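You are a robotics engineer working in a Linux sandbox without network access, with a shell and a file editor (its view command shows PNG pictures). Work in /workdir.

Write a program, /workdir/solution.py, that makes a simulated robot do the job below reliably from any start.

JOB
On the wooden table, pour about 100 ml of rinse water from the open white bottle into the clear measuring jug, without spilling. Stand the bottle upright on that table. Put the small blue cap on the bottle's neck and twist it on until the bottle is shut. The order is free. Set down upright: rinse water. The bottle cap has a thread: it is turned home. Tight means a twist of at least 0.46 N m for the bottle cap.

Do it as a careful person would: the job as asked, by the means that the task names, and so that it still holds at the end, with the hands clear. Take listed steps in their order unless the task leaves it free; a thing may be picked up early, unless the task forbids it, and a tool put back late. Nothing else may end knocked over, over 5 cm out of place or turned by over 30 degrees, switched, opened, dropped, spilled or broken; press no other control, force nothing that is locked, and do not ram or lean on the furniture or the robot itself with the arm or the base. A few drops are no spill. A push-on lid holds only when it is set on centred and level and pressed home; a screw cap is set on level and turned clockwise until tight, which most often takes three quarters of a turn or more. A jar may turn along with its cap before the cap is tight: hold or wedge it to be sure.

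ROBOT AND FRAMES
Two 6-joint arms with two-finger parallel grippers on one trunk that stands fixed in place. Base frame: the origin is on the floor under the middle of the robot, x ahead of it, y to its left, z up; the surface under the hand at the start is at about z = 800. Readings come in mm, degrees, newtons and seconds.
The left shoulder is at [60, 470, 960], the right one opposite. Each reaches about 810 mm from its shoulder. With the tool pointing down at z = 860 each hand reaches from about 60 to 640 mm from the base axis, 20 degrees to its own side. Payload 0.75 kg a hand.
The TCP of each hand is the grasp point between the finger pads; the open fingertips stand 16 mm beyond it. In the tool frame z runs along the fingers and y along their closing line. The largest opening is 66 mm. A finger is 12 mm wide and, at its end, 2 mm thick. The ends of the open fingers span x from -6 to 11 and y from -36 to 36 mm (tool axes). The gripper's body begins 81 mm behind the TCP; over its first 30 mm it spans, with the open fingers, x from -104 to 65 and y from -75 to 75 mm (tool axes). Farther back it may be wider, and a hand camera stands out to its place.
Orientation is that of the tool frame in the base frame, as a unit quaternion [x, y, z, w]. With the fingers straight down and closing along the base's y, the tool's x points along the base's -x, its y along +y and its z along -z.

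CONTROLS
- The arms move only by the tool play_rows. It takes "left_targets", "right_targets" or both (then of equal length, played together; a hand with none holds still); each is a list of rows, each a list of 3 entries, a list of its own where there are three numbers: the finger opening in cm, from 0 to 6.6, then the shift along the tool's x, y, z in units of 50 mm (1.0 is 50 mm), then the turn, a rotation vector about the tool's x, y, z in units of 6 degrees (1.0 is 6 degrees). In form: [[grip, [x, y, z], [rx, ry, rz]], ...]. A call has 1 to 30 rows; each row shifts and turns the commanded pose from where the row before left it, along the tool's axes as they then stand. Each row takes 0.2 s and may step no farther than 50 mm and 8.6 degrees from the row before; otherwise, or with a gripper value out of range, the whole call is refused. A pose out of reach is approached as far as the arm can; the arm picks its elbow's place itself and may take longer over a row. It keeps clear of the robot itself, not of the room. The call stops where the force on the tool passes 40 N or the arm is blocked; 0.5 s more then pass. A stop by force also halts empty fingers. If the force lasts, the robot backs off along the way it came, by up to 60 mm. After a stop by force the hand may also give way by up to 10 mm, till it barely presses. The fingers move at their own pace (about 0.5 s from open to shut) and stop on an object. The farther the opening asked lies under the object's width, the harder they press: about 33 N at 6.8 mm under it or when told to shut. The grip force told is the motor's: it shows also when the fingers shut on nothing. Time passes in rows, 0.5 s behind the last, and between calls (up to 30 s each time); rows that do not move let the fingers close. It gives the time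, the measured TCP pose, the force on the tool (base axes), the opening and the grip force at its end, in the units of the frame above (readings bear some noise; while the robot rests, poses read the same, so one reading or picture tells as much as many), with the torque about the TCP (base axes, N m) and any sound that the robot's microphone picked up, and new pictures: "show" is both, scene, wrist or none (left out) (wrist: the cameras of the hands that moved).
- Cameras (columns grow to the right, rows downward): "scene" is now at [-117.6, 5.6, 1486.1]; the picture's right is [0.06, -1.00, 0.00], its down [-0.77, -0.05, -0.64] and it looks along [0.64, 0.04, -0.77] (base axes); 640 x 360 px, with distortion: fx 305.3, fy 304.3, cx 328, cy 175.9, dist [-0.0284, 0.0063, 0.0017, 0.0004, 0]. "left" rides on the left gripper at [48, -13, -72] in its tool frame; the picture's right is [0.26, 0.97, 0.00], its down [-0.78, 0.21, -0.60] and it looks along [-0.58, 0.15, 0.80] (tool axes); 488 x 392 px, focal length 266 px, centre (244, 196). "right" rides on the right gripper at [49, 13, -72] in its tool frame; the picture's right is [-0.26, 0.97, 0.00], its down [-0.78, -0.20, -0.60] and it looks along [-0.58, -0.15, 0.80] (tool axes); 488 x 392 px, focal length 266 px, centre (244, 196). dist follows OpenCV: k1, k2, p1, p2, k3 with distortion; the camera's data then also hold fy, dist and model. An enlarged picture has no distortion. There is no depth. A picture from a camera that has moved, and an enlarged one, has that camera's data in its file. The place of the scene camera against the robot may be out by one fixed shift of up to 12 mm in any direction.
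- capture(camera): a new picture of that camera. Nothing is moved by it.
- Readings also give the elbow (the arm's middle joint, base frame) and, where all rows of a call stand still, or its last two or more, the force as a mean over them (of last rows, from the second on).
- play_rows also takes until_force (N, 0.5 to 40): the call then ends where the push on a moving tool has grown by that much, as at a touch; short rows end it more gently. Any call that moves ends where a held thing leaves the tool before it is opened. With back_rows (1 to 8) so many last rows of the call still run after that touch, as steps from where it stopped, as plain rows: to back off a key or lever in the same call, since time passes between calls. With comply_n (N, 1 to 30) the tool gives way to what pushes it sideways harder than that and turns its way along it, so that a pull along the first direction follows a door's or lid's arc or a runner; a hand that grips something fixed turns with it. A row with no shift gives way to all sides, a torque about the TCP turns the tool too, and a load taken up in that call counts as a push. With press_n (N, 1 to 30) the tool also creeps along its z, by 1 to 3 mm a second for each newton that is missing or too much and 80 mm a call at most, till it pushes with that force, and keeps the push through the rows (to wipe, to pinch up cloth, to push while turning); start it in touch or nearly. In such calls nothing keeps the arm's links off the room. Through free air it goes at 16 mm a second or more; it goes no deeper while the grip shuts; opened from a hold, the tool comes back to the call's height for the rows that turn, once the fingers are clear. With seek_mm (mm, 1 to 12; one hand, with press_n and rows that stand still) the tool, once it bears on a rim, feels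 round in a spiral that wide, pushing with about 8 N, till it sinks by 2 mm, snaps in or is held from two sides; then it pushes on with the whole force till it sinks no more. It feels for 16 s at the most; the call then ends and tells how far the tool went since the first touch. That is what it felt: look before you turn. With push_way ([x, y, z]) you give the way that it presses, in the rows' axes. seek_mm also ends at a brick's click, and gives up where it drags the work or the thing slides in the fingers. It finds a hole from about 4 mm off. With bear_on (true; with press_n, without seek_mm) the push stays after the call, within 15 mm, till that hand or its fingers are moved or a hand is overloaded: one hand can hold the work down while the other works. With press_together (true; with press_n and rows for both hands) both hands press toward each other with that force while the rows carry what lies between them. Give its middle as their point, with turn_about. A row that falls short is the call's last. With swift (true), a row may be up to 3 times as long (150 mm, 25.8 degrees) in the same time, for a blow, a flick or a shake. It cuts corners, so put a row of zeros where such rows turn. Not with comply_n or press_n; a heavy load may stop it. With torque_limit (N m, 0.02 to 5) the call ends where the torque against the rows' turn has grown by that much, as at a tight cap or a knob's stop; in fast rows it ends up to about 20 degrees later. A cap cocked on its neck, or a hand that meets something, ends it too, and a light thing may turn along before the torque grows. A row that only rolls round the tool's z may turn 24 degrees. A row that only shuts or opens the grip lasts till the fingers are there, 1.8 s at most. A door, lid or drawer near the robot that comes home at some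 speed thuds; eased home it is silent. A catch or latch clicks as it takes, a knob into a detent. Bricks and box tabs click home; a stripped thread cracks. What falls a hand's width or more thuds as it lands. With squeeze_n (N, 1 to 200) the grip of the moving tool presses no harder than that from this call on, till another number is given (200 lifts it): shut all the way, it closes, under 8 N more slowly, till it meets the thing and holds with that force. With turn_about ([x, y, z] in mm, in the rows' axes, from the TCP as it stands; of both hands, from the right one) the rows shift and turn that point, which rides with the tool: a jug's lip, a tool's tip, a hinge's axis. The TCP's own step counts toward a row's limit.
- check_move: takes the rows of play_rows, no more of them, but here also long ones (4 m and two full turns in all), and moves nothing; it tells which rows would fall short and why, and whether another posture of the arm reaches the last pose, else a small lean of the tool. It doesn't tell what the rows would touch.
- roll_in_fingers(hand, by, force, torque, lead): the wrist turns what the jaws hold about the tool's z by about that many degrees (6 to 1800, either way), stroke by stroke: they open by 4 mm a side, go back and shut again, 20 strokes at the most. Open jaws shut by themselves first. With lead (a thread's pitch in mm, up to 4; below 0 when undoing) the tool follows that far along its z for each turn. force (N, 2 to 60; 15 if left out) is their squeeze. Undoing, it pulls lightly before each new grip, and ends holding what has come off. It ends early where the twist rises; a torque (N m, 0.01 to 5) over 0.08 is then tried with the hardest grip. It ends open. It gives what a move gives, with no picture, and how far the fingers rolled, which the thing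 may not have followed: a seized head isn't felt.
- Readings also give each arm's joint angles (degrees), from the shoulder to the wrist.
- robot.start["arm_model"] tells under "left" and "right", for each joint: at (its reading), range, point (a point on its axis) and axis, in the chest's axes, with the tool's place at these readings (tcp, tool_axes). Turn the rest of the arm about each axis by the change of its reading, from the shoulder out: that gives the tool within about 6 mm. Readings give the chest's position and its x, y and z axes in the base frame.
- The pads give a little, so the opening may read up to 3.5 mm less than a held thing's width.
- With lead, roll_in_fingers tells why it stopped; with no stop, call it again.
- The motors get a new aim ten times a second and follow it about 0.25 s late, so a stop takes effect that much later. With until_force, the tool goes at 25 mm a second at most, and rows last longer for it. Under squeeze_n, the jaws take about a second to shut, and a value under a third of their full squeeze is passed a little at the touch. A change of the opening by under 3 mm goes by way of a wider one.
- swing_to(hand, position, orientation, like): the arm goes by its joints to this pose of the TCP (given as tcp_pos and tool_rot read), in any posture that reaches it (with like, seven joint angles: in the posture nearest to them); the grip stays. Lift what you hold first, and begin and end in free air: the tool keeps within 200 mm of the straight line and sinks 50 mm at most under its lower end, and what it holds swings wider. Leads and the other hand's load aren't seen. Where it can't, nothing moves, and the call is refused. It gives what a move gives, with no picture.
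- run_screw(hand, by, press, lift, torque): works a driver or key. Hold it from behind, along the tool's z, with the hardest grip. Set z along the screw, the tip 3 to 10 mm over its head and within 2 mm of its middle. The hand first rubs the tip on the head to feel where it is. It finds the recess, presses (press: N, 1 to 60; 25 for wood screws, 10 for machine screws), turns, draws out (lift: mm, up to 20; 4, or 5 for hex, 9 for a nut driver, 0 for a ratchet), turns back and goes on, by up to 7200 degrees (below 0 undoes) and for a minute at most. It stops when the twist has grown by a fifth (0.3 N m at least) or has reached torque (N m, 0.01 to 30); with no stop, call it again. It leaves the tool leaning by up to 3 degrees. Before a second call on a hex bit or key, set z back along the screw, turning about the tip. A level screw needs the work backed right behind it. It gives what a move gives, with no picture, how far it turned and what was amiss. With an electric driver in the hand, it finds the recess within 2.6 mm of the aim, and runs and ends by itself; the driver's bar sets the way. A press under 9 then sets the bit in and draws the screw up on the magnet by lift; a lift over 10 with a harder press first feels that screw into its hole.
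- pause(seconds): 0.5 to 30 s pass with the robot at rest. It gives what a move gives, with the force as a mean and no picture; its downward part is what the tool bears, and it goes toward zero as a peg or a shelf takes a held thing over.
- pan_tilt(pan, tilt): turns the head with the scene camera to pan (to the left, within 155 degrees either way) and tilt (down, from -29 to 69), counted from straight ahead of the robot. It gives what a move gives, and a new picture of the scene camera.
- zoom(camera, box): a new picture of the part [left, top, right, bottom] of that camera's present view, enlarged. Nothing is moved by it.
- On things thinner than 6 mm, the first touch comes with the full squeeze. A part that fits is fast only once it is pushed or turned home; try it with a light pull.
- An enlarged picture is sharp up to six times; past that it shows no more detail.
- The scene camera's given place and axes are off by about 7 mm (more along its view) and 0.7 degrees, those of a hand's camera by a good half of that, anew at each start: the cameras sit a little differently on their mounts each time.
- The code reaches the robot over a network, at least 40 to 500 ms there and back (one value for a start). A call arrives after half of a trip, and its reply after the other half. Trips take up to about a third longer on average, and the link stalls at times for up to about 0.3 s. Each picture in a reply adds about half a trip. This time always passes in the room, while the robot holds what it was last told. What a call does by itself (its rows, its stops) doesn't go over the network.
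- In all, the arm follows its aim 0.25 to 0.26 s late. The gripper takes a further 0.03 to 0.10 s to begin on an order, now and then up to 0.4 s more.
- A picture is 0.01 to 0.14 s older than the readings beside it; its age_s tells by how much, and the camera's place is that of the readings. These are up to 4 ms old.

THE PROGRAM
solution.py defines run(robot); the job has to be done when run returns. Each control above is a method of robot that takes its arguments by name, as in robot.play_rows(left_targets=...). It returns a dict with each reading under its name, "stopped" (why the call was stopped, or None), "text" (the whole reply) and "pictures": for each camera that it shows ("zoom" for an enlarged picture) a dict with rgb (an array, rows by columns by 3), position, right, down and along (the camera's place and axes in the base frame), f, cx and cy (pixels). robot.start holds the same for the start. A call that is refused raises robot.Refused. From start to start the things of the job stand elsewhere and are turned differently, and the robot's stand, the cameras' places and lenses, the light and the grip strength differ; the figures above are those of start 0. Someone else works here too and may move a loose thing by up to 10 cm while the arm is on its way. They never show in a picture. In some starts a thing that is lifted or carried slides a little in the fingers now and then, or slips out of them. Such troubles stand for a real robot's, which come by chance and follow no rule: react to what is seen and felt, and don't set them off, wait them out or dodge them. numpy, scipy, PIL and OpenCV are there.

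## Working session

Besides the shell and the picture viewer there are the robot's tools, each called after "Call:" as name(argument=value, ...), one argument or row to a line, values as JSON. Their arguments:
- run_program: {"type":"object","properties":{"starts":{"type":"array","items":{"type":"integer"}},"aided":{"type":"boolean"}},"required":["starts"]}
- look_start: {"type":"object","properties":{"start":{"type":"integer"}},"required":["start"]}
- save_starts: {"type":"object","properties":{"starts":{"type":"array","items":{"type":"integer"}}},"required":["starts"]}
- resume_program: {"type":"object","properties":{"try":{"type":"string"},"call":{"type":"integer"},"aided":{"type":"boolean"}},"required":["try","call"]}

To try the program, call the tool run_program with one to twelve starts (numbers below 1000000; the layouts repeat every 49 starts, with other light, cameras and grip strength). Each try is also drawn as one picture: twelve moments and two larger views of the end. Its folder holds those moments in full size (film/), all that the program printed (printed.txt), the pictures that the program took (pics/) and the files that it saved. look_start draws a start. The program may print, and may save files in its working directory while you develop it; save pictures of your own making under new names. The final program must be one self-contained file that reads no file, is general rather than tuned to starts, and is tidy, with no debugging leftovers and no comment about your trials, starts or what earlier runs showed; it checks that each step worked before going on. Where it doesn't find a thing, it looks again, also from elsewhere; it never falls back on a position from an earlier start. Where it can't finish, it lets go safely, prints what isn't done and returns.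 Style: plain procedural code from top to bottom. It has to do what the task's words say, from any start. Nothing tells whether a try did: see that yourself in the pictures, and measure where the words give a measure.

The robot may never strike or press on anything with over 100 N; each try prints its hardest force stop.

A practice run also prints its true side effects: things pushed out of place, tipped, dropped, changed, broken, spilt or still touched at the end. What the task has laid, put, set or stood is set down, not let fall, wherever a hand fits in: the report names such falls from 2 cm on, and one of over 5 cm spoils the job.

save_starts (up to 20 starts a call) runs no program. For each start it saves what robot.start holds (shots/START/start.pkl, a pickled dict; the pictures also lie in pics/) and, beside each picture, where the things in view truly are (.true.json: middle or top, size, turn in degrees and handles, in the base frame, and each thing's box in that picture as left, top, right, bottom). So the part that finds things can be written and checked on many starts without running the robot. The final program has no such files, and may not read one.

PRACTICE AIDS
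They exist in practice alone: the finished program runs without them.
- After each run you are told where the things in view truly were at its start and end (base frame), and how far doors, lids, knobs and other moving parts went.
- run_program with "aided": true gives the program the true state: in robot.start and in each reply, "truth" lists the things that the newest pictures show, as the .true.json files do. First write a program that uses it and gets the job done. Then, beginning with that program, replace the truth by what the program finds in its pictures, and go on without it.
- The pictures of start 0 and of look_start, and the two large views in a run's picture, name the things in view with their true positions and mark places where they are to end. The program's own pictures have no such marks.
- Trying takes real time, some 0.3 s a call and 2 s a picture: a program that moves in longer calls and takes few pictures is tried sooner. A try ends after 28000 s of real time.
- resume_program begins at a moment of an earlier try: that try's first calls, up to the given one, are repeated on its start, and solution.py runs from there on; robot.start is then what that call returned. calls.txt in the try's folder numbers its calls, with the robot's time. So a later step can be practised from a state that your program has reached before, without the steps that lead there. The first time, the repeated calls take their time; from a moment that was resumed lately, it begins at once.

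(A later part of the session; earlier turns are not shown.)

```bash
cd /workdir; ls dev runs; wc -l dev/*.py
```

```text
dev:
chk.py
e1.py
e10.py
e11.py
e12.py
e13.py
e2.py
e3.py
e4.py
e5.py
e6.py
e7.py
e8.py
e9.py
fit.py
lay.py
lib0.py
lib1.py
m.png
m0.png
m1.png
mont.py
ortho.py
p1_core.py
p2_view.py
p3_shapes.py
prof.py
reg.py
t1.py
t2.py
t3.py
t4.py
t5.py
t6.py
t7.py
t8.py
v.py
vis.py
x_common.py

runs:
004_start0
005_start0
006_start0
007_start0
008_start0
009_start0
010_start0
010_start1
011_start0
012_start0
013_start0
014_start0
015_start0
016_start0
017_start0
018_start0
019_start0
020_start0
021_start0
022_start0
   23 dev/chk.py
   23 dev/e1.py
   26 dev/e10.py
   10 dev/e11.py
   13 dev/e12.py
   35 dev/e13.py
   19 dev/e2.py
   35 dev/e3.py
   20 dev/e4.py
   20 dev/e5.py
   21 dev/e6.py
   26 dev/e7.py
   29 dev/e8.py
   17 dev/e9.py
   39 dev/fit.py
   14 dev/lay.py
   90 dev/lib0.py
   88 dev/lib1.py
   12 dev/mont.py
   27 dev/ortho.py
  263 dev/p1_core.py
  162 dev/p2_view.py
   33 dev/p3_shapes.py
   19 dev/prof.py
   87 dev/reg.py
   12 dev/t1.py
   10 dev/t2.py
   14 dev/t3.py
   13 dev/t4.py
   21 dev/t5.py
   35 dev/t6.py
   26 dev/t7.py
    9 dev/t8.py
   15 dev/v.py
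   15 dev/vis.py
   36 dev/x_common.py
 1357 total
```

```bash
cd /workdir; cat dev/p1_core.py
```

```text
"""Pour about 100 ml from the bottle into the jug, stand the bottle up and screw its cap on.

Lengths are in mm and angles in degrees, in the robot's base frame unless said otherwise.
"""
from types import SimpleNamespace

import cv2
import numpy as np
from scipy.optimize import least_squares
from scipy.spatial import cKDTree
from scipy.spatial.transform import Rotation

X, Y, Z = np.eye(3)
HANDS = ("left", "right")
TABLE = 800.0


class GiveUp(Exception):
    """A step has failed for good."""


# ---------------------------------------------------------------- arm geometry

SIDE = {"left": -1.0, "right": 1.0}
SHOULDER = {"left": np.array([60.0, 470, 960]), "right": np.array([60.0, -470, 960])}
UPPER_ARM = np.array([60.0, 0, 300])
FOREARM, WRIST_TO_TCP = 300.0, 199.7
JOINT_RANGE = np.array([[-175, 175], [-104, 70], [2, 178], [-175, 175], [-105, 126], [-175, 175]])


def unit(v):
    return v / np.linalg.norm(v, axis=-1, keepdims=True)


def turn(vector):
    """Rotation matrix of a rotation vector."""
    return cv2.Rodrigues(np.radians(np.asarray(vector, float)))[0]


def turn_of(matrix):
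    """Rotation vector of a rotation matrix."""
    return np.degrees(Rotation.from_matrix(matrix).as_rotvec())


def heading(vector):
    return np.degrees(np.arctan2(vector[1], vector[0]))


def toward(yaw):
    return turn(Z * yaw)[:, 0]


def from_side(yaw, pitch=0.0, roll=0.0):
    """Tool pointing along a heading, its camera on top, then pitched down and rolled."""
    return turn(Z * yaw) @ turn(Y * (90 + pitch)) @ turn(Z * (180 + roll))


def from_above(yaw):
    return turn(Z * yaw) @ turn(Y * 180)


def chain(hand, q):
    """TCP, tool axes, elbow and wrist at the six joint angles q."""
    side = SIDE[hand]
    axes = turn(Z * side * q[0]) @ turn(Y * q[1])
    elbow = SHOULDER[hand] + axes @ UPPER_ARM
    axes = axes @ turn(Y * q[2])
    wrist = elbow + axes[:, 2] * FOREARM
    axes = axes @ turn(Z * side * q[3]) @ turn(Y * q[4]) @ turn(Z * side * q[5])
    return wrist + axes[:, 2] * WRIST_TO_TCP, axes, elbow, wrist


def forward(hand, q):
    return chain(hand, q)[:2]


def postures(hand, tcp, axes):
    """The elbow-up joint angles that give a tool pose: none, one or two (wrist flipped)."""
    side, upper = SIDE[hand], np.linalg.norm(UPPER_ARM)
    wrist = tcp - axes[:, 2] * WRIST_TO_TCP - SHOULDER[hand]
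    reach = np.linalg.norm(wrist)
    if not 50 < reach < upper + FOREARM - 1:
        return []
    rise = np.arcsin(wrist[2] / reach)
    upper_rise = rise + np.arccos((upper ** 2 + reach ** 2 - FOREARM ** 2) / (2 * upper * reach))
    fore_rise = rise - np.arccos((FOREARM ** 2 + reach ** 2 - upper ** 2) / (2 * FOREARM * reach))
    lift = 90 - np.degrees(upper_rise + np.arctan2(UPPER_ARM[0], UPPER_ARM[2]))
    bend = 90 - np.degrees(fore_rise) - lift
    rest = (turn(Z * heading(wrist)) @ turn(Y * (lift + bend))).T @ axes
    found = []
    for flip in (1, -1):
        q = np.array([side * heading(wrist), lift, bend,
                      side * heading(flip * rest[:, 2]),
                      flip * np.degrees(np.arccos(np.clip(rest[2, 2], -1, 1))),
                      side * heading(flip * rest[2] * [-1, 1, 1])])
        found.append(q)
    return found


def range_left(job, hand, q):
    """Degrees from true joint angles (or a list of them) to the nearest joint limit."""
    read = np.asarray(q) - job.arms[hand].offsets
    return min((read - JOINT_RANGE[:, 0]).min(), (JOINT_RANGE[:, 1] - read).min())


def posture_near(hand, tcp, axes, like):
    """The joint angles for a tool pose that follow on from `like`, or None."""
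    found = [like + (q - like + 180) % 360 - 180 for q in postures(hand, tcp, axes)]
    return min(found, key=lambda q: np.abs(q - like).sum(), default=None)


def jacobian(hand, q, point):
    """Shift (mm) and turn (degrees) of a point of the tool per degree of each joint."""
    tcp, axes = forward(hand, q)
    columns = []
    for step in np.eye(6) * 0.01:
        tcp1, axes1 = forward(hand, q + step)
        columns.append(np.r_[tcp1 - tcp + (axes1 - axes) @ point, turn_of(axes1 @ axes.T)] / 0.01)
    return np.array(columns).T


def eased(steps):
    """Fractions from 0 to 1 that start and end softly, none of them over 1 / steps apart."""
    count = int(np.ceil(steps)) + (2 if steps > 2 else 0)
    speed = np.minimum(1.0, 0.5 * np.minimum(np.arange(count) + 1, count - np.arange(count)))
    return np.cumsum(speed) / speed.sum()


def line_path(hand, q, tcp, axes, mm=25.0, degrees=6.0):
    """Joint angles along a straight move from q to a tool pose, or None if out of reach."""
    tcp0, axes0 = forward(hand, q)
    spin = turn_of(axes0.T @ axes)
    path = [q]
    for t in eased(max(np.linalg.norm(tcp - tcp0) / mm, np.linalg.norm(spin) / degrees, 1)):
        q = posture_near(hand, tcp0 + (tcp - tcp0) * t, axes0 @ turn(spin * t), q)
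        if q is None or np.abs(q - path[-1]).max() > 20 + degrees:
            return None
        path.append(q)
    return path


def joint_path(hand, q0, q1, mm=35.0, degrees=7.0):
    """Joint angles along a move that is straight in joint space."""
    poses = [forward(hand, q0 + (q1 - q0) * t) for t in np.linspace(0, 1, 13)]
    steps = max(max(np.linalg.norm(b[0] - a[0]) / mm, np.linalg.norm(turn_of(a[1].T @ b[1])) / degrees)
                for a, b in zip(poses, poses[1:])) * 12
    return [q0] + [q0 + (q1 - q0) * t for t in eased(max(steps, np.abs(q1 - q0).max() / 10, 1))]


# ---------------------------------------------------------------- moving the arms

# A joint stays put while its aim lies within this many degrees of the point of balance.
STICKING = np.array([0.10, 1.0, 0.28, 0.12, 0.2, 0.2])
MOST_SAG = np.array([1.0, 3.5, 2.0, 1.5, 2.0, 1.5])


def read_joints(reply, hand):
    return np.delete(np.array(reply[hand + "_joint angles"], float), 2)


def read_pose(reply, hand):
    return np.array(reply[hand + "_tcp_pos"], float), Rotation.from_quat(reply[hand + "_tool_rot"]).as_matrix()


def new_arm(reply, hand):
    """What is kept of an arm: its calibration, its aim and where its joints sit in their friction."""
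    tcp, axes = read_pose(reply, hand)
    camera = reply["pictures"][hand]
    eye_axes = np.array([camera["right"], camera["down"], camera["along"]]).T
    return SimpleNamespace(offsets=np.zeros(6), eye=axes.T @ (camera["position"] - tcp),
                           eye_axes=turn(turn_of(axes.T @ eye_axes)), aim=(tcp, axes),
                           sag=np.zeros(6), slack=np.zeros(6), grip=6.6, load=None)


def joints(job, hand):
    """True joint angles."""
    return read_joints(job.now, hand) + job.arms[hand].offsets


def true_pose(hand, read_q, read_tcp, offsets):
    """True tool pose; the TCP's reading is finer than those of the joints."""
    tcp, axes = forward(hand, read_q + offsets)
    return tcp + read_tcp - forward(hand, read_q)[0], axes


def tool_pose(job, hand):
    return true_pose(hand, read_joints(job.now, hand), read_pose(job.now, hand)[0], job.arms[hand].offsets)


def opening(job, hand):
    return job.now[hand + "_opening"]


def play(job, hand, aims, rest=1, **options):
    """Lead the arm's aim through joint angles. Returns why the robot stopped early, or None."""
    arm = job.arms[hand]
    rows = []
    for q in aims:
        tcp, axes = forward(hand, q)
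        spin = turn_of(arm.aim[1].T @ axes)
        shift = tcp - arm.aim[0]
        parts = int(max(np.linalg.norm(shift) / 48, np.linalg.norm(spin) / 8.4)) + 1
        for part in range(parts):
            step = (arm.aim[1] @ turn(spin * part / parts)).T @ shift / parts
            rows.append([arm.grip, (step / 50).tolist(), (spin / parts / 6).tolist()])
        arm.aim = (tcp, axes)
    rows += [[arm.grip, [0, 0, 0], [0, 0, 0]]] * rest
    for first in range(0, len(rows), 30):
        job.now = job.robot.play_rows(**{hand + "_targets": rows[first:first + 30]}, **options)
        if job.now["stopped"]:
            arm.aim, arm.slack = read_pose(job.now, hand), np.zeros(6)
            return job.now["stopped"]
    return None


def follow(job, hand, path, slack=None, free=True, **options):
    """Move along true joint angles, leading each joint by its sag and friction.

    `slack` sets the friction lead outright; a move that is not `free` may end in contact.
    """
    arm = job.arms[hand]
    aims = []
    for before, q in zip(path, path[1:]):
        arm.slack = np.clip(arm.slack + 8 * (q - before) / STICKING, -1, 1) if slack is None else slack
        aims.append(q - arm.offsets + arm.sag + arm.slack * STICKING)
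    stopped = play(job, hand, aims, **options)
    if free and not stopped:
        lag = aims[-1] - read_joints(job.now, hand) - arm.slack * STICKING
        arm.sag = np.clip(lag, -MOST_SAG, MOST_SAG)
    return stopped


def pose_error(job, hand, goal, axes, point):
    tcp, now_axes = tool_pose(job, hand)
    return np.r_[goal - tcp - now_axes @ point, turn_of(axes @ now_axes.T)]


def nudge(job, hand, error, point, fine=False, **options):
    """One small move against a pose error. A fine one leaves the elbow, which is erratic, at rest."""
    q = joints(job, hand)
    weights = np.array([1, 1, 1] + [0.7 if fine else 3.0] * 3)
    matrix = jacobian(hand, q, point) * weights[:, None]
    damping = np.diag([0.3, 0.3, 100.0 if fine else 0.5, 0.3, 0.3, 0.3])
    step = np.linalg.lstsq(np.vstack([matrix, damping]), np.r_[error * weights, np.zeros(6)], rcond=None)[0]
    step[np.linalg.norm(matrix, axis=0) * np.abs(step) < 0.2] = 0
    return follow(job, hand, [q, q + step], slack=np.sign(step), **options)


def settle(job, hand, goal, axes, within=1.5, point=np.zeros(3), tries=8):
    """Creep until a point of the tool is at the goal. Returns the distance that is left."""
    for _ in range(tries):
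        error = pose_error(job, hand, goal, axes, point)
        distance, angle = np.linalg.norm(error[:3]), np.linalg.norm(error[3:])
        log('  settle', hand, error.round(1), job.arms[hand].sag.round(2))
        if distance < within and angle < 1.2:
            break
        nudge(job, hand, error, point, fine=distance < 3 and angle < 1.0 and axes[2, 2] < -0.9)
    return np.linalg.norm(pose_error(job, hand, goal, axes, point)[:3])


def set_grip(job, hand, width):
    job.arms[hand].grip = width / 10
    play(job, hand, [], rest=4)
```

```bash
cd /workdir; cat dev/p2_view.py dev/p3_shapes.py dev/x_common.py dev/e13.py dev/v.py
```

```text
# ---------------------------------------------------------------- cameras and outlines

def picture_axes(picture):
    return turn(turn_of(np.array([picture["right"], picture["down"], picture["along"]]).T))


def make_view(picture, position, axes):
    """A picture together with its camera's true place and axes."""
    rgb = np.ascontiguousarray(picture["rgb"][:, :, :3])
    soft = cv2.GaussianBlur(rgb.astype(np.float32), (0, 0), 0.8)
    return SimpleNamespace(rgb=rgb, position=position, axes=axes, size=np.array(rgb.shape[1::-1]),
                           focal=np.array([picture["f"], picture.get("fy", picture["f"])], float),
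                           centre=np.array([picture["cx"], picture["cy"]], float),
                           dist=picture.get("dist"), soft=soft,
                           blue=(soft[..., 2] - soft[..., 0]) / (soft[..., 2] + soft[..., 0] + 20))


def project(view, points):
    """Pixel places of points; those behind the camera land far outside the picture."""
    local = (np.asarray(points, float) - view.position) @ view.axes
    xy = np.where(local[..., 2:] > 1, local[..., :2] / np.maximum(local[..., 2:], 1), 9.0)
    if view.dist is not None:
        k1, k2, p1, p2, _ = view.dist
        x, y = xy[..., 0], xy[..., 1]
        r2 = np.minimum(x * x + y * y, 3.0)
        xy = xy * (1 + k1 * r2 + k2 * r2 * r2)[..., None] + np.stack(
            [2 * p1 * x * y + p2 * (r2 + 2 * x * x), p1 * (r2 + 2 * y * y) + 2 * p2 * x * y], -1)
    return xy * view.focal + view.centre


def on_plane(view, pixels, height):
    """Where the rays through pixels of an undistorted view meet a level plane."""
    xy = (np.asarray(pixels, float) - view.centre) / view.focal
    rays = np.concatenate([xy, np.ones_like(xy[..., :1])], -1) @ view.axes.T
    return view.position + rays * (height - view.position[2]) / rays[..., 2:]


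def in_picture(view, pixels, border=1.0):
    return np.all((pixels > border) & (pixels < view.size - border), -1)


def sample(image, pixels):
    """Interpolated image values at a table of pixel places."""
    return cv2.remap(image, (pixels - 0.5).astype(np.float32), None, cv2.INTER_LINEAR,
                     borderMode=cv2.BORDER_REPLICATE)


def camera_pose(job, name):
    if name == "scene":
        position, axes = job.scene_pose
        return position + job.scene_error[3:], axes @ turn(job.scene_error[:3])
    tcp, axes = tool_pose(job, name)
    return tcp + axes @ job.arms[name].eye, axes @ job.arms[name].eye_axes


def look(job, name):
    """A whole picture of a camera."""
    return make_view(job.robot.capture(camera=name)["pictures"][name], *camera_pose(job, name))


def look_box(job, name, box):
    """An enlarged picture of a box of pixels."""
    reply = job.robot.zoom(camera=name, box=[int(round(edge)) for edge in box])
    return make_view(reply["pictures"]["zoom"], *camera_pose(job, name))


def look_at(job, name, point, radius):
    """An enlarged picture of a ball round a point, or of as much of it as the camera has in view."""
    lens = SimpleNamespace(**vars(job.lenses[name]))
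    lens.position, lens.axes = camera_pose(job, name)
    pixels = project(lens, point + radius * np.vstack([np.eye(3), -np.eye(3)]) @ lens.axes.T)
    share = np.clip((np.ptp(pixels, axis=0) / lens.size).max(), 1 / 6, 0.95)
    corner = np.clip(pixels.mean(0) - share * lens.size / 2, 0, (1 - share) * lens.size)
    return look_box(job, name, np.r_[corner, corner + share * lens.size])


def circles(profile, count=48):
    """Points of a round body, given as (radius, height) pairs, in its own frame."""
    angles = np.linspace(0, 2 * np.pi, count, endpoint=False)
    return np.vstack([np.c_[r * np.cos(angles), r * np.sin(angles), np.full(count, z)] for r, z in profile])


def leaning(lean):
    """Axes of a body that leans by a rotation vector about x and y."""
    return turn([lean[0], lean[1], 0])


def silhouette(view, points):
    """Indices of the points that make up the outline of a convex body."""
    return cv2.convexHull(project(view, points).astype(np.float32), returnPoints=False)[:, 0]


def outline(view, shape, origin, axes, count=90):
    """Evenly spread points on the outline of a convex shape, and their outward normals in the picture."""
    corners = shape[silhouette(view, origin + shape @ axes.T)]
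    corners = np.vstack([corners, corners[:1]])
    pixels = project(view, origin + corners @ axes.T)
    steps = np.diff(pixels, axis=0)
    run = np.r_[0, np.cumsum(np.linalg.norm(steps, axis=1) + 1e-6)]
    places = (np.arange(count) + 0.5) / count * run[-1]
    points = np.stack([np.interp(places, run, corners[:, k]) for k in range(3)], 1)
    normals = unit(steps[np.searchsorted(run, places) - 1][:, ::-1] * [1, -1] + 1e-9)
    outward = np.sum(normals * (project(view, origin + points @ axes.T) - pixels.mean(0)), 1)
    return points, normals * np.sign(outward)[:, None]


def covered(view, pixels, points, margin=2.0):
    """Which pixels lie within the outline of a convex body."""
    hull = cv2.convexHull(project(view, points).astype(np.float32))
    return np.array([cv2.pointPolygonTest(hull, (float(u), float(v)), True) > -margin for u, v in pixels], bool)


def find_edges(view, image, pixels, normals, reach, contrast):
    """Along each normal, the offset at which the image falls most steeply, and whether it does so clearly."""
    offsets = np.arange(-np.ceil(reach) - 3, np.ceil(reach) + 4)
    places = pixels[:, None] + normals[:, None] * offsets[None, :, None]
    values = sample(image, places)
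    fall = values[:, :-2] - values[:, 2:]
    best = 2 + np.argmax(fall[:, 2:-2] * (1 - 0.3 * (offsets[3:-3] / (reach + 1)) ** 2), 1)
    rows = np.arange(len(pixels))
    before, peak, after = (fall[rows, best + k] for k in (-1, 0, 1))
    shift = np.clip((after - before) / (2 * np.maximum(2 * peak - before - after, 1e-6)), -1, 1)
    clear = (values[rows, best - 1] - values[rows, best + 3] > contrast) & (peak >= np.maximum(before, after))
    return offsets[best + 1] + shift, clear & in_picture(view, places[rows, best + 1], 3)


def fit_outline(views, edges_of, start, spread, reaches):
    """Fit a pose (x, y, z and a lean about x and y) to edges in pictures.

    edges_of(view, origin, axes) lists (points, normals, image, contrast); `spread` tells how far each
    number may be from `start`; the search narrows through `reaches`, in mm.
    Returns the pose, and the share of the edge points in view that agree with it.
    """
    start, spread = np.array(start, float), np.array(spread, float)
    pose = start.copy()
    for reach in reaches:
        origin, axes = pose[:3], leaning(pose[3:])
        matches, sought = [], 0
        for view in views:
            scale = view.focal[0] / max((origin - view.position) @ view.axes[:, 2], 30.0)
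            for points, normals, image, contrast in edges_of(view, origin, axes):
                if len(points):
                    pixels = project(view, origin + points @ axes.T)
                    offsets, clear = find_edges(view, image, pixels, normals, max(reach * scale, 2), contrast)
                    found = pixels + normals * offsets[:, None]
                    matches.append((view, points[clear], normals[clear], found[clear], max(0.15 * reach * scale, 0.6)))
                    sought += in_picture(view, pixels, 3).sum()
        if sum(len(match[1]) for match in matches) < 12:
            return pose, 0.0

        def misses(x):
            return np.concatenate([np.sum((project(view, x[:3] + points @ leaning(x[3:]).T) - found) * normals, 1) / noise
                                   for view, points, normals, found, noise in matches])

        def residuals(x):
            miss = misses(x)
            return np.r_[np.sign(miss) * np.sqrt(np.log1p(miss ** 2)), (x - start) / spread]

        pose = least_squares(residuals, pose, x_scale=np.minimum(spread, 1), max_nfev=25).x
    return pose, np.sum(np.abs(misses(pose)) < 2.0) / max(sought, 30)


# ---------------------------------------------------------------- the bottle and the cap in pictures

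BOTTLE_HEIGHT, CAP_HEIGHT = 188.0, 16.0
# Shapes of the bottle have their origin in the middle of its mouth, that of the cap in its open side.
NECK = circles([(16, 0), (16, -24)])
RING = circles([(17.87 + np.cos(a), -16.7 + np.sin(a)) for a in np.radians([-90, -45, 0, 45, 90])], 72)
CAP = circles([(18.6, 0), (19, 0.4), (19, 14.5), (18.8, 15.25), (18.25, 15.8), (17.5, 16)], 72)
CAP_TOP = circles([(18.8, 15.1)], 72)


def cap_edges(view, origin, axes):
    return [(*outline(view, CAP, origin, axes), view.blue, 0.12)]


def held_cap_edges(view, origin, axes):
    """The outline, and the near edge of the top, which tells how the cap leans."""
    points, normals = outline(view, CAP_TOP, origin, axes, 60)
    near = points[:, :2] @ unit(((view.position - origin) @ axes)[:2]) > 10
    return cap_edges(view, origin, axes) + [(points[near], normals[near], view.blue, 0.03)]


def ring_edges(hidden_by):
    """Edges of the blue ring on the neck, without those that lie behind the given points' outline."""
    def edges(view, origin, axes):
        points, normals = outline(view, RING, origin, axes)
        pixels = project(view, origin + points @ axes.T)
        seen = ~covered(view, pixels, origin + NECK[:48] @ axes.T) & ~covered(view, pixels, origin + (NECK * [1, 1, 0.6]) @ axes.T)
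        if hidden_by is not None:
            seen &= ~covered(view, pixels, hidden_by, 4)
        return [(points[seen], normals[seen], view.blue, 0.12)]
    return edges

import pickle, time
np.set_printoptions(suppress=True, linewidth=200)
def log(*a): print(*a)
def start0_job(robot, grips):
    r=robot.start
    DQ={'left':np.array([-0.44,0.36,-0.67,0.24,1.35,-1.22+.2]),'right':np.array([2.74,0.53,-0.43,-7.09,-1.82,1.45+2.72])}
    MT={'left':[0.29,-0.06,0.01,-8.67,1.82,2.75],'right':[0.25,0.02,0,-5.99,0.05,-0.92]}
    CT={'left':(np.array([49.209,-13.362,-72.587]),np.array([[0.25706771,-0.77602632,-0.57591037],[0.96642222,0.20522438,0.15482362],[-0.00206353,-0.59645211,0.80269804]])),
        'right':(np.array([48.657,13.711,-73.025]),np.array([[-.255267,-.777055,-.575336],[.966824,-.205599,-.1513],[-.00077,-.594817,.803853]]))}
    arms={}
    for h,z in (('left',.2),('right',2.72)):
        m=np.array(MT[h])
        arms[h]=SimpleNamespace(offsets=DQ[h],eye=turn(-Z*z*SIDE[h])@(CT[h][0]+m[3:]),eye_axes=turn(m[:3])@CT[h][1],aim=read_pose(r,h),sag=np.zeros(6),slack=np.zeros(6),grip=grips[h],load=None)
    return SimpleNamespace(robot=robot,now=r,arms=arms)
def xproj(p,P):
    d=np.array(P,float)-p['position']; return np.array([p['f']*(d@p['right'])/(d@p['along'])+p['cx'],p['f']*(d@p['down'])/(d@p['along'])+p['cy']])
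def xcam(job,h):
    if h=='scene': return job.scene
    p,R=tool_pose(job,h); a=job.arms[h]; M=R@a.eye_axes
    return dict(position=p+R@a.eye,right=M[:,0],down=M[:,1],along=M[:,2],f=265.8,cx=244.,cy=196.)
XLOG=[]
def xzoom(job,h,P,half,tag=''):
    c=xcam(job,h); u=xproj(c,P); w=c['f']*half/np.linalg.norm(np.array(P)-c['position']); W,H=(640,360) if h=='scene' else (488,392)
    r=job.robot.zoom(camera=h,box=[int(x) for x in (max(0,u[0]-w*W/H),max(0,u[1]-w),min(W,u[0]+w*W/H),min(H,u[1]+w))])
    p=dict(r['pictures']['zoom']); p.update({k:c[k] for k in ('position','right','down','along')})
    XLOG.append((tag,h,p,{g:tool_pose(job,g) for g in HANDS},r.get('truth'))); return r
def xdump(): pickle.dump(XLOG,open('log.pkl','wb'))
def xshow(job,tag=''):
    r=job.now
    for h in HANDS:
        p,R=tool_pose(job,h); print(tag,h,'t',r['clock'],'p',p.round(1),'z',R[:,2].round(3),'q',joints(job,h).round(1),'F',r[h+'_contact_force'],'T',r[h+'_ft_torque'],'op',r[h+'_opening'],r[h+'_grasp_force'],r['stopped'],r.get('sound',''))
    print('    ',[(t['name'][-6:],t['centre'],t['yaw'],t['tilt']) for t in r.get('truth',[]) if 'bottle' in t['name']])
def xline(job,h,p,R=None,**k):
    path=line_path(h,joints(job,h),np.array(p,float),tool_pose(job,h)[1] if R is None else R,k.pop('mm',25),k.pop('degrees',6)); assert path
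    return follow(job,h,path,**k)
def lean_of(axis): return np.degrees([-axis[1],axis[0]])
def measure(job,neck,inhand,tag=''):
    h='left'; p,R=tool_pose(job,h); c=p+R@inhand
    v=look_at(job,h,(c+neck)/2+[0,0,0],36)
    best=max((fit_outline([v],held_cap_edges,np.r_[c,lean_of(-R[:,2])+(R@[0,a,0])[:2]],[5,5,5,8,8],[3,1.5,.7,.5]) for a in (0,-7,7)),key=lambda t:t[1])
    cp,s1=best
    rp,s2=fit_outline([v],ring_edges(cp[:3]+CAP@leaning(cp[3:]).T),np.r_[neck,0,0],[5,5,2,.3,.3],[3,1.5,.7,.5])
    print(tag,'t',job.now['clock'],'off(tool xy, z)',np.r_[(R.T@(cp[:3]-rp[:3]))[:2],cp[2]-rp[2]].round(1),'lean',cp[3:].round(1),'inhand',(R.T@(cp[:3]-p)).round(1),'piv',(R.T@np.r_[cp[3:]-lean_of(-R[:,2]),0])[1].round(1),'neck',rp[:3].round(1),round(s1,2),round(s2,2),'F',job.now['left_contact_force'])
    return cp,rp[:3],R.T@(cp[:3]-p)
def run(robot):
    job=start0_job(robot,{'left':0,'right':0}); h='left'
    job.lenses={g:SimpleNamespace(focal=np.array([265.8,265.8]),centre=np.array([244.,196]),size=np.array([488,392]),dist=None) for g in HANDS}
    neck=np.array([368.,90,988]); inh=np.array([-1.5,-1,20.6]); R0=from_above(heading(-tool_pose(job,h)[1][:,0]))
    globals()['log']=lambda *a:None
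    def go(goal,R,free=True,fine=False): nudge(job,h,pose_error(job,h,goal,R,inh),inh,free=free,fine=fine)
    for mode,ex,ey in [('s',0,0),('t',0,0),('s',1,0),('t',1,1),('s',0,1.5),('t',-1,-1.5),('t',0,2)]:
        print('----',mode,ex,ey)
        cp,neck,inh=measure(job,neck,inh,'start'); e=R0@[ex,ey,0]
        if mode=='s':
            print(settle(job,h,neck+e+[0,0,2.5],R0,.7,inh)); cp,neck,inh=measure(job,neck,inh,'hover')
            for d in (-3,-6,-11):
                go(neck+e+[0,0,d],R0,free=False,fine=True); cp,_,inh=measure(job,neck,inh,'down%d'%d)
                if cp[2]-neck[2]>-1.5 and d<-5: break
        else:
            Rt=R0@turn(Y*-8)
            if (Rt@X)[2]>0: Rt=R0@turn(Y*8)
            b=R0@[1.5,0,0]
            print(settle(job,h,neck+e+b+[0,0,5],Rt,1.0,inh)); cp,neck,inh=measure(job,neck,inh,'hover')
            go(neck+e+b+[0,0,-4],Rt,free=False,fine=True); cp,_,inh=measure(job,neck,inh,'hook')
            go(neck+e-b+[0,0,-5],Rt,free=False,fine=True); cp,_,inh=measure(job,neck,inh,'pull')
            go(neck+e-b*.5+[0,0,-8],R0,free=False); cp,_,inh=measure(job,neck,inh,'level')
            if cp[2]-neck[2]<-2: go(neck+[0,0,-12],R0,free=False); cp,_,inh=measure(job,neck,inh,'home')
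        p,R=tool_pose(job,h); xline(job,h,p+[0,0,neck[2]-cp[2]+10],mm=4,free=False)
        settle(job,h,neck+[0,0,8],R0,2,inh)
        print([(t['name'][-6:],t['centre'],t['yaw'],t['tilt']) for t in robot.capture(camera='left')['truth'] if 'bottle' in t['name']],opening(job,'right'))
import pickle,json,sys,time,glob,os
import numpy as np
np.set_printoptions(suppress=True, linewidth=200)
def log(*a): print(*a)
for _f in sorted(glob.glob('/workdir/dev/p[0-9]_*.py')): exec(compile(open(_f).read(),_f,'exec'))
def V(p): return make_view(p,np.array(p['position']),picture_axes(p))
def dots(im,view,P,col=(0,255,0),s=1,rad=1):
    for u in project(view,P).reshape(-1,2):
        if np.abs(u).max()<5000: cv2.circle(im,(int((u[0]*s-.5)*16),int((u[1]*s-.5)*16)),int(rad*16),col,-1,cv2.LINE_AA,4)
def big(view,s=2): return cv2.resize(view.rgb,None,fx=s,fy=s,interpolation=cv2.INTER_CUBIC)
def save(ims,name='/workdir/dev/m.png',cols=3):
    w=max(i.shape[1] for i in ims);h=max(i.shape[0] for i in ims);rows=(len(ims)+cols-1)//cols
    W=np.zeros((h*rows,w*min(cols,len(ims)),3),np.uint8)
    for k,i in enumerate(ims): W[k//cols*h:k//cols*h+i.shape[0],k%cols*w:k%cols*w+i.shape[1]]=i if i.ndim==3 else i[...,None]
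    cv2.imwrite(name,W[:,:,::-1])
```

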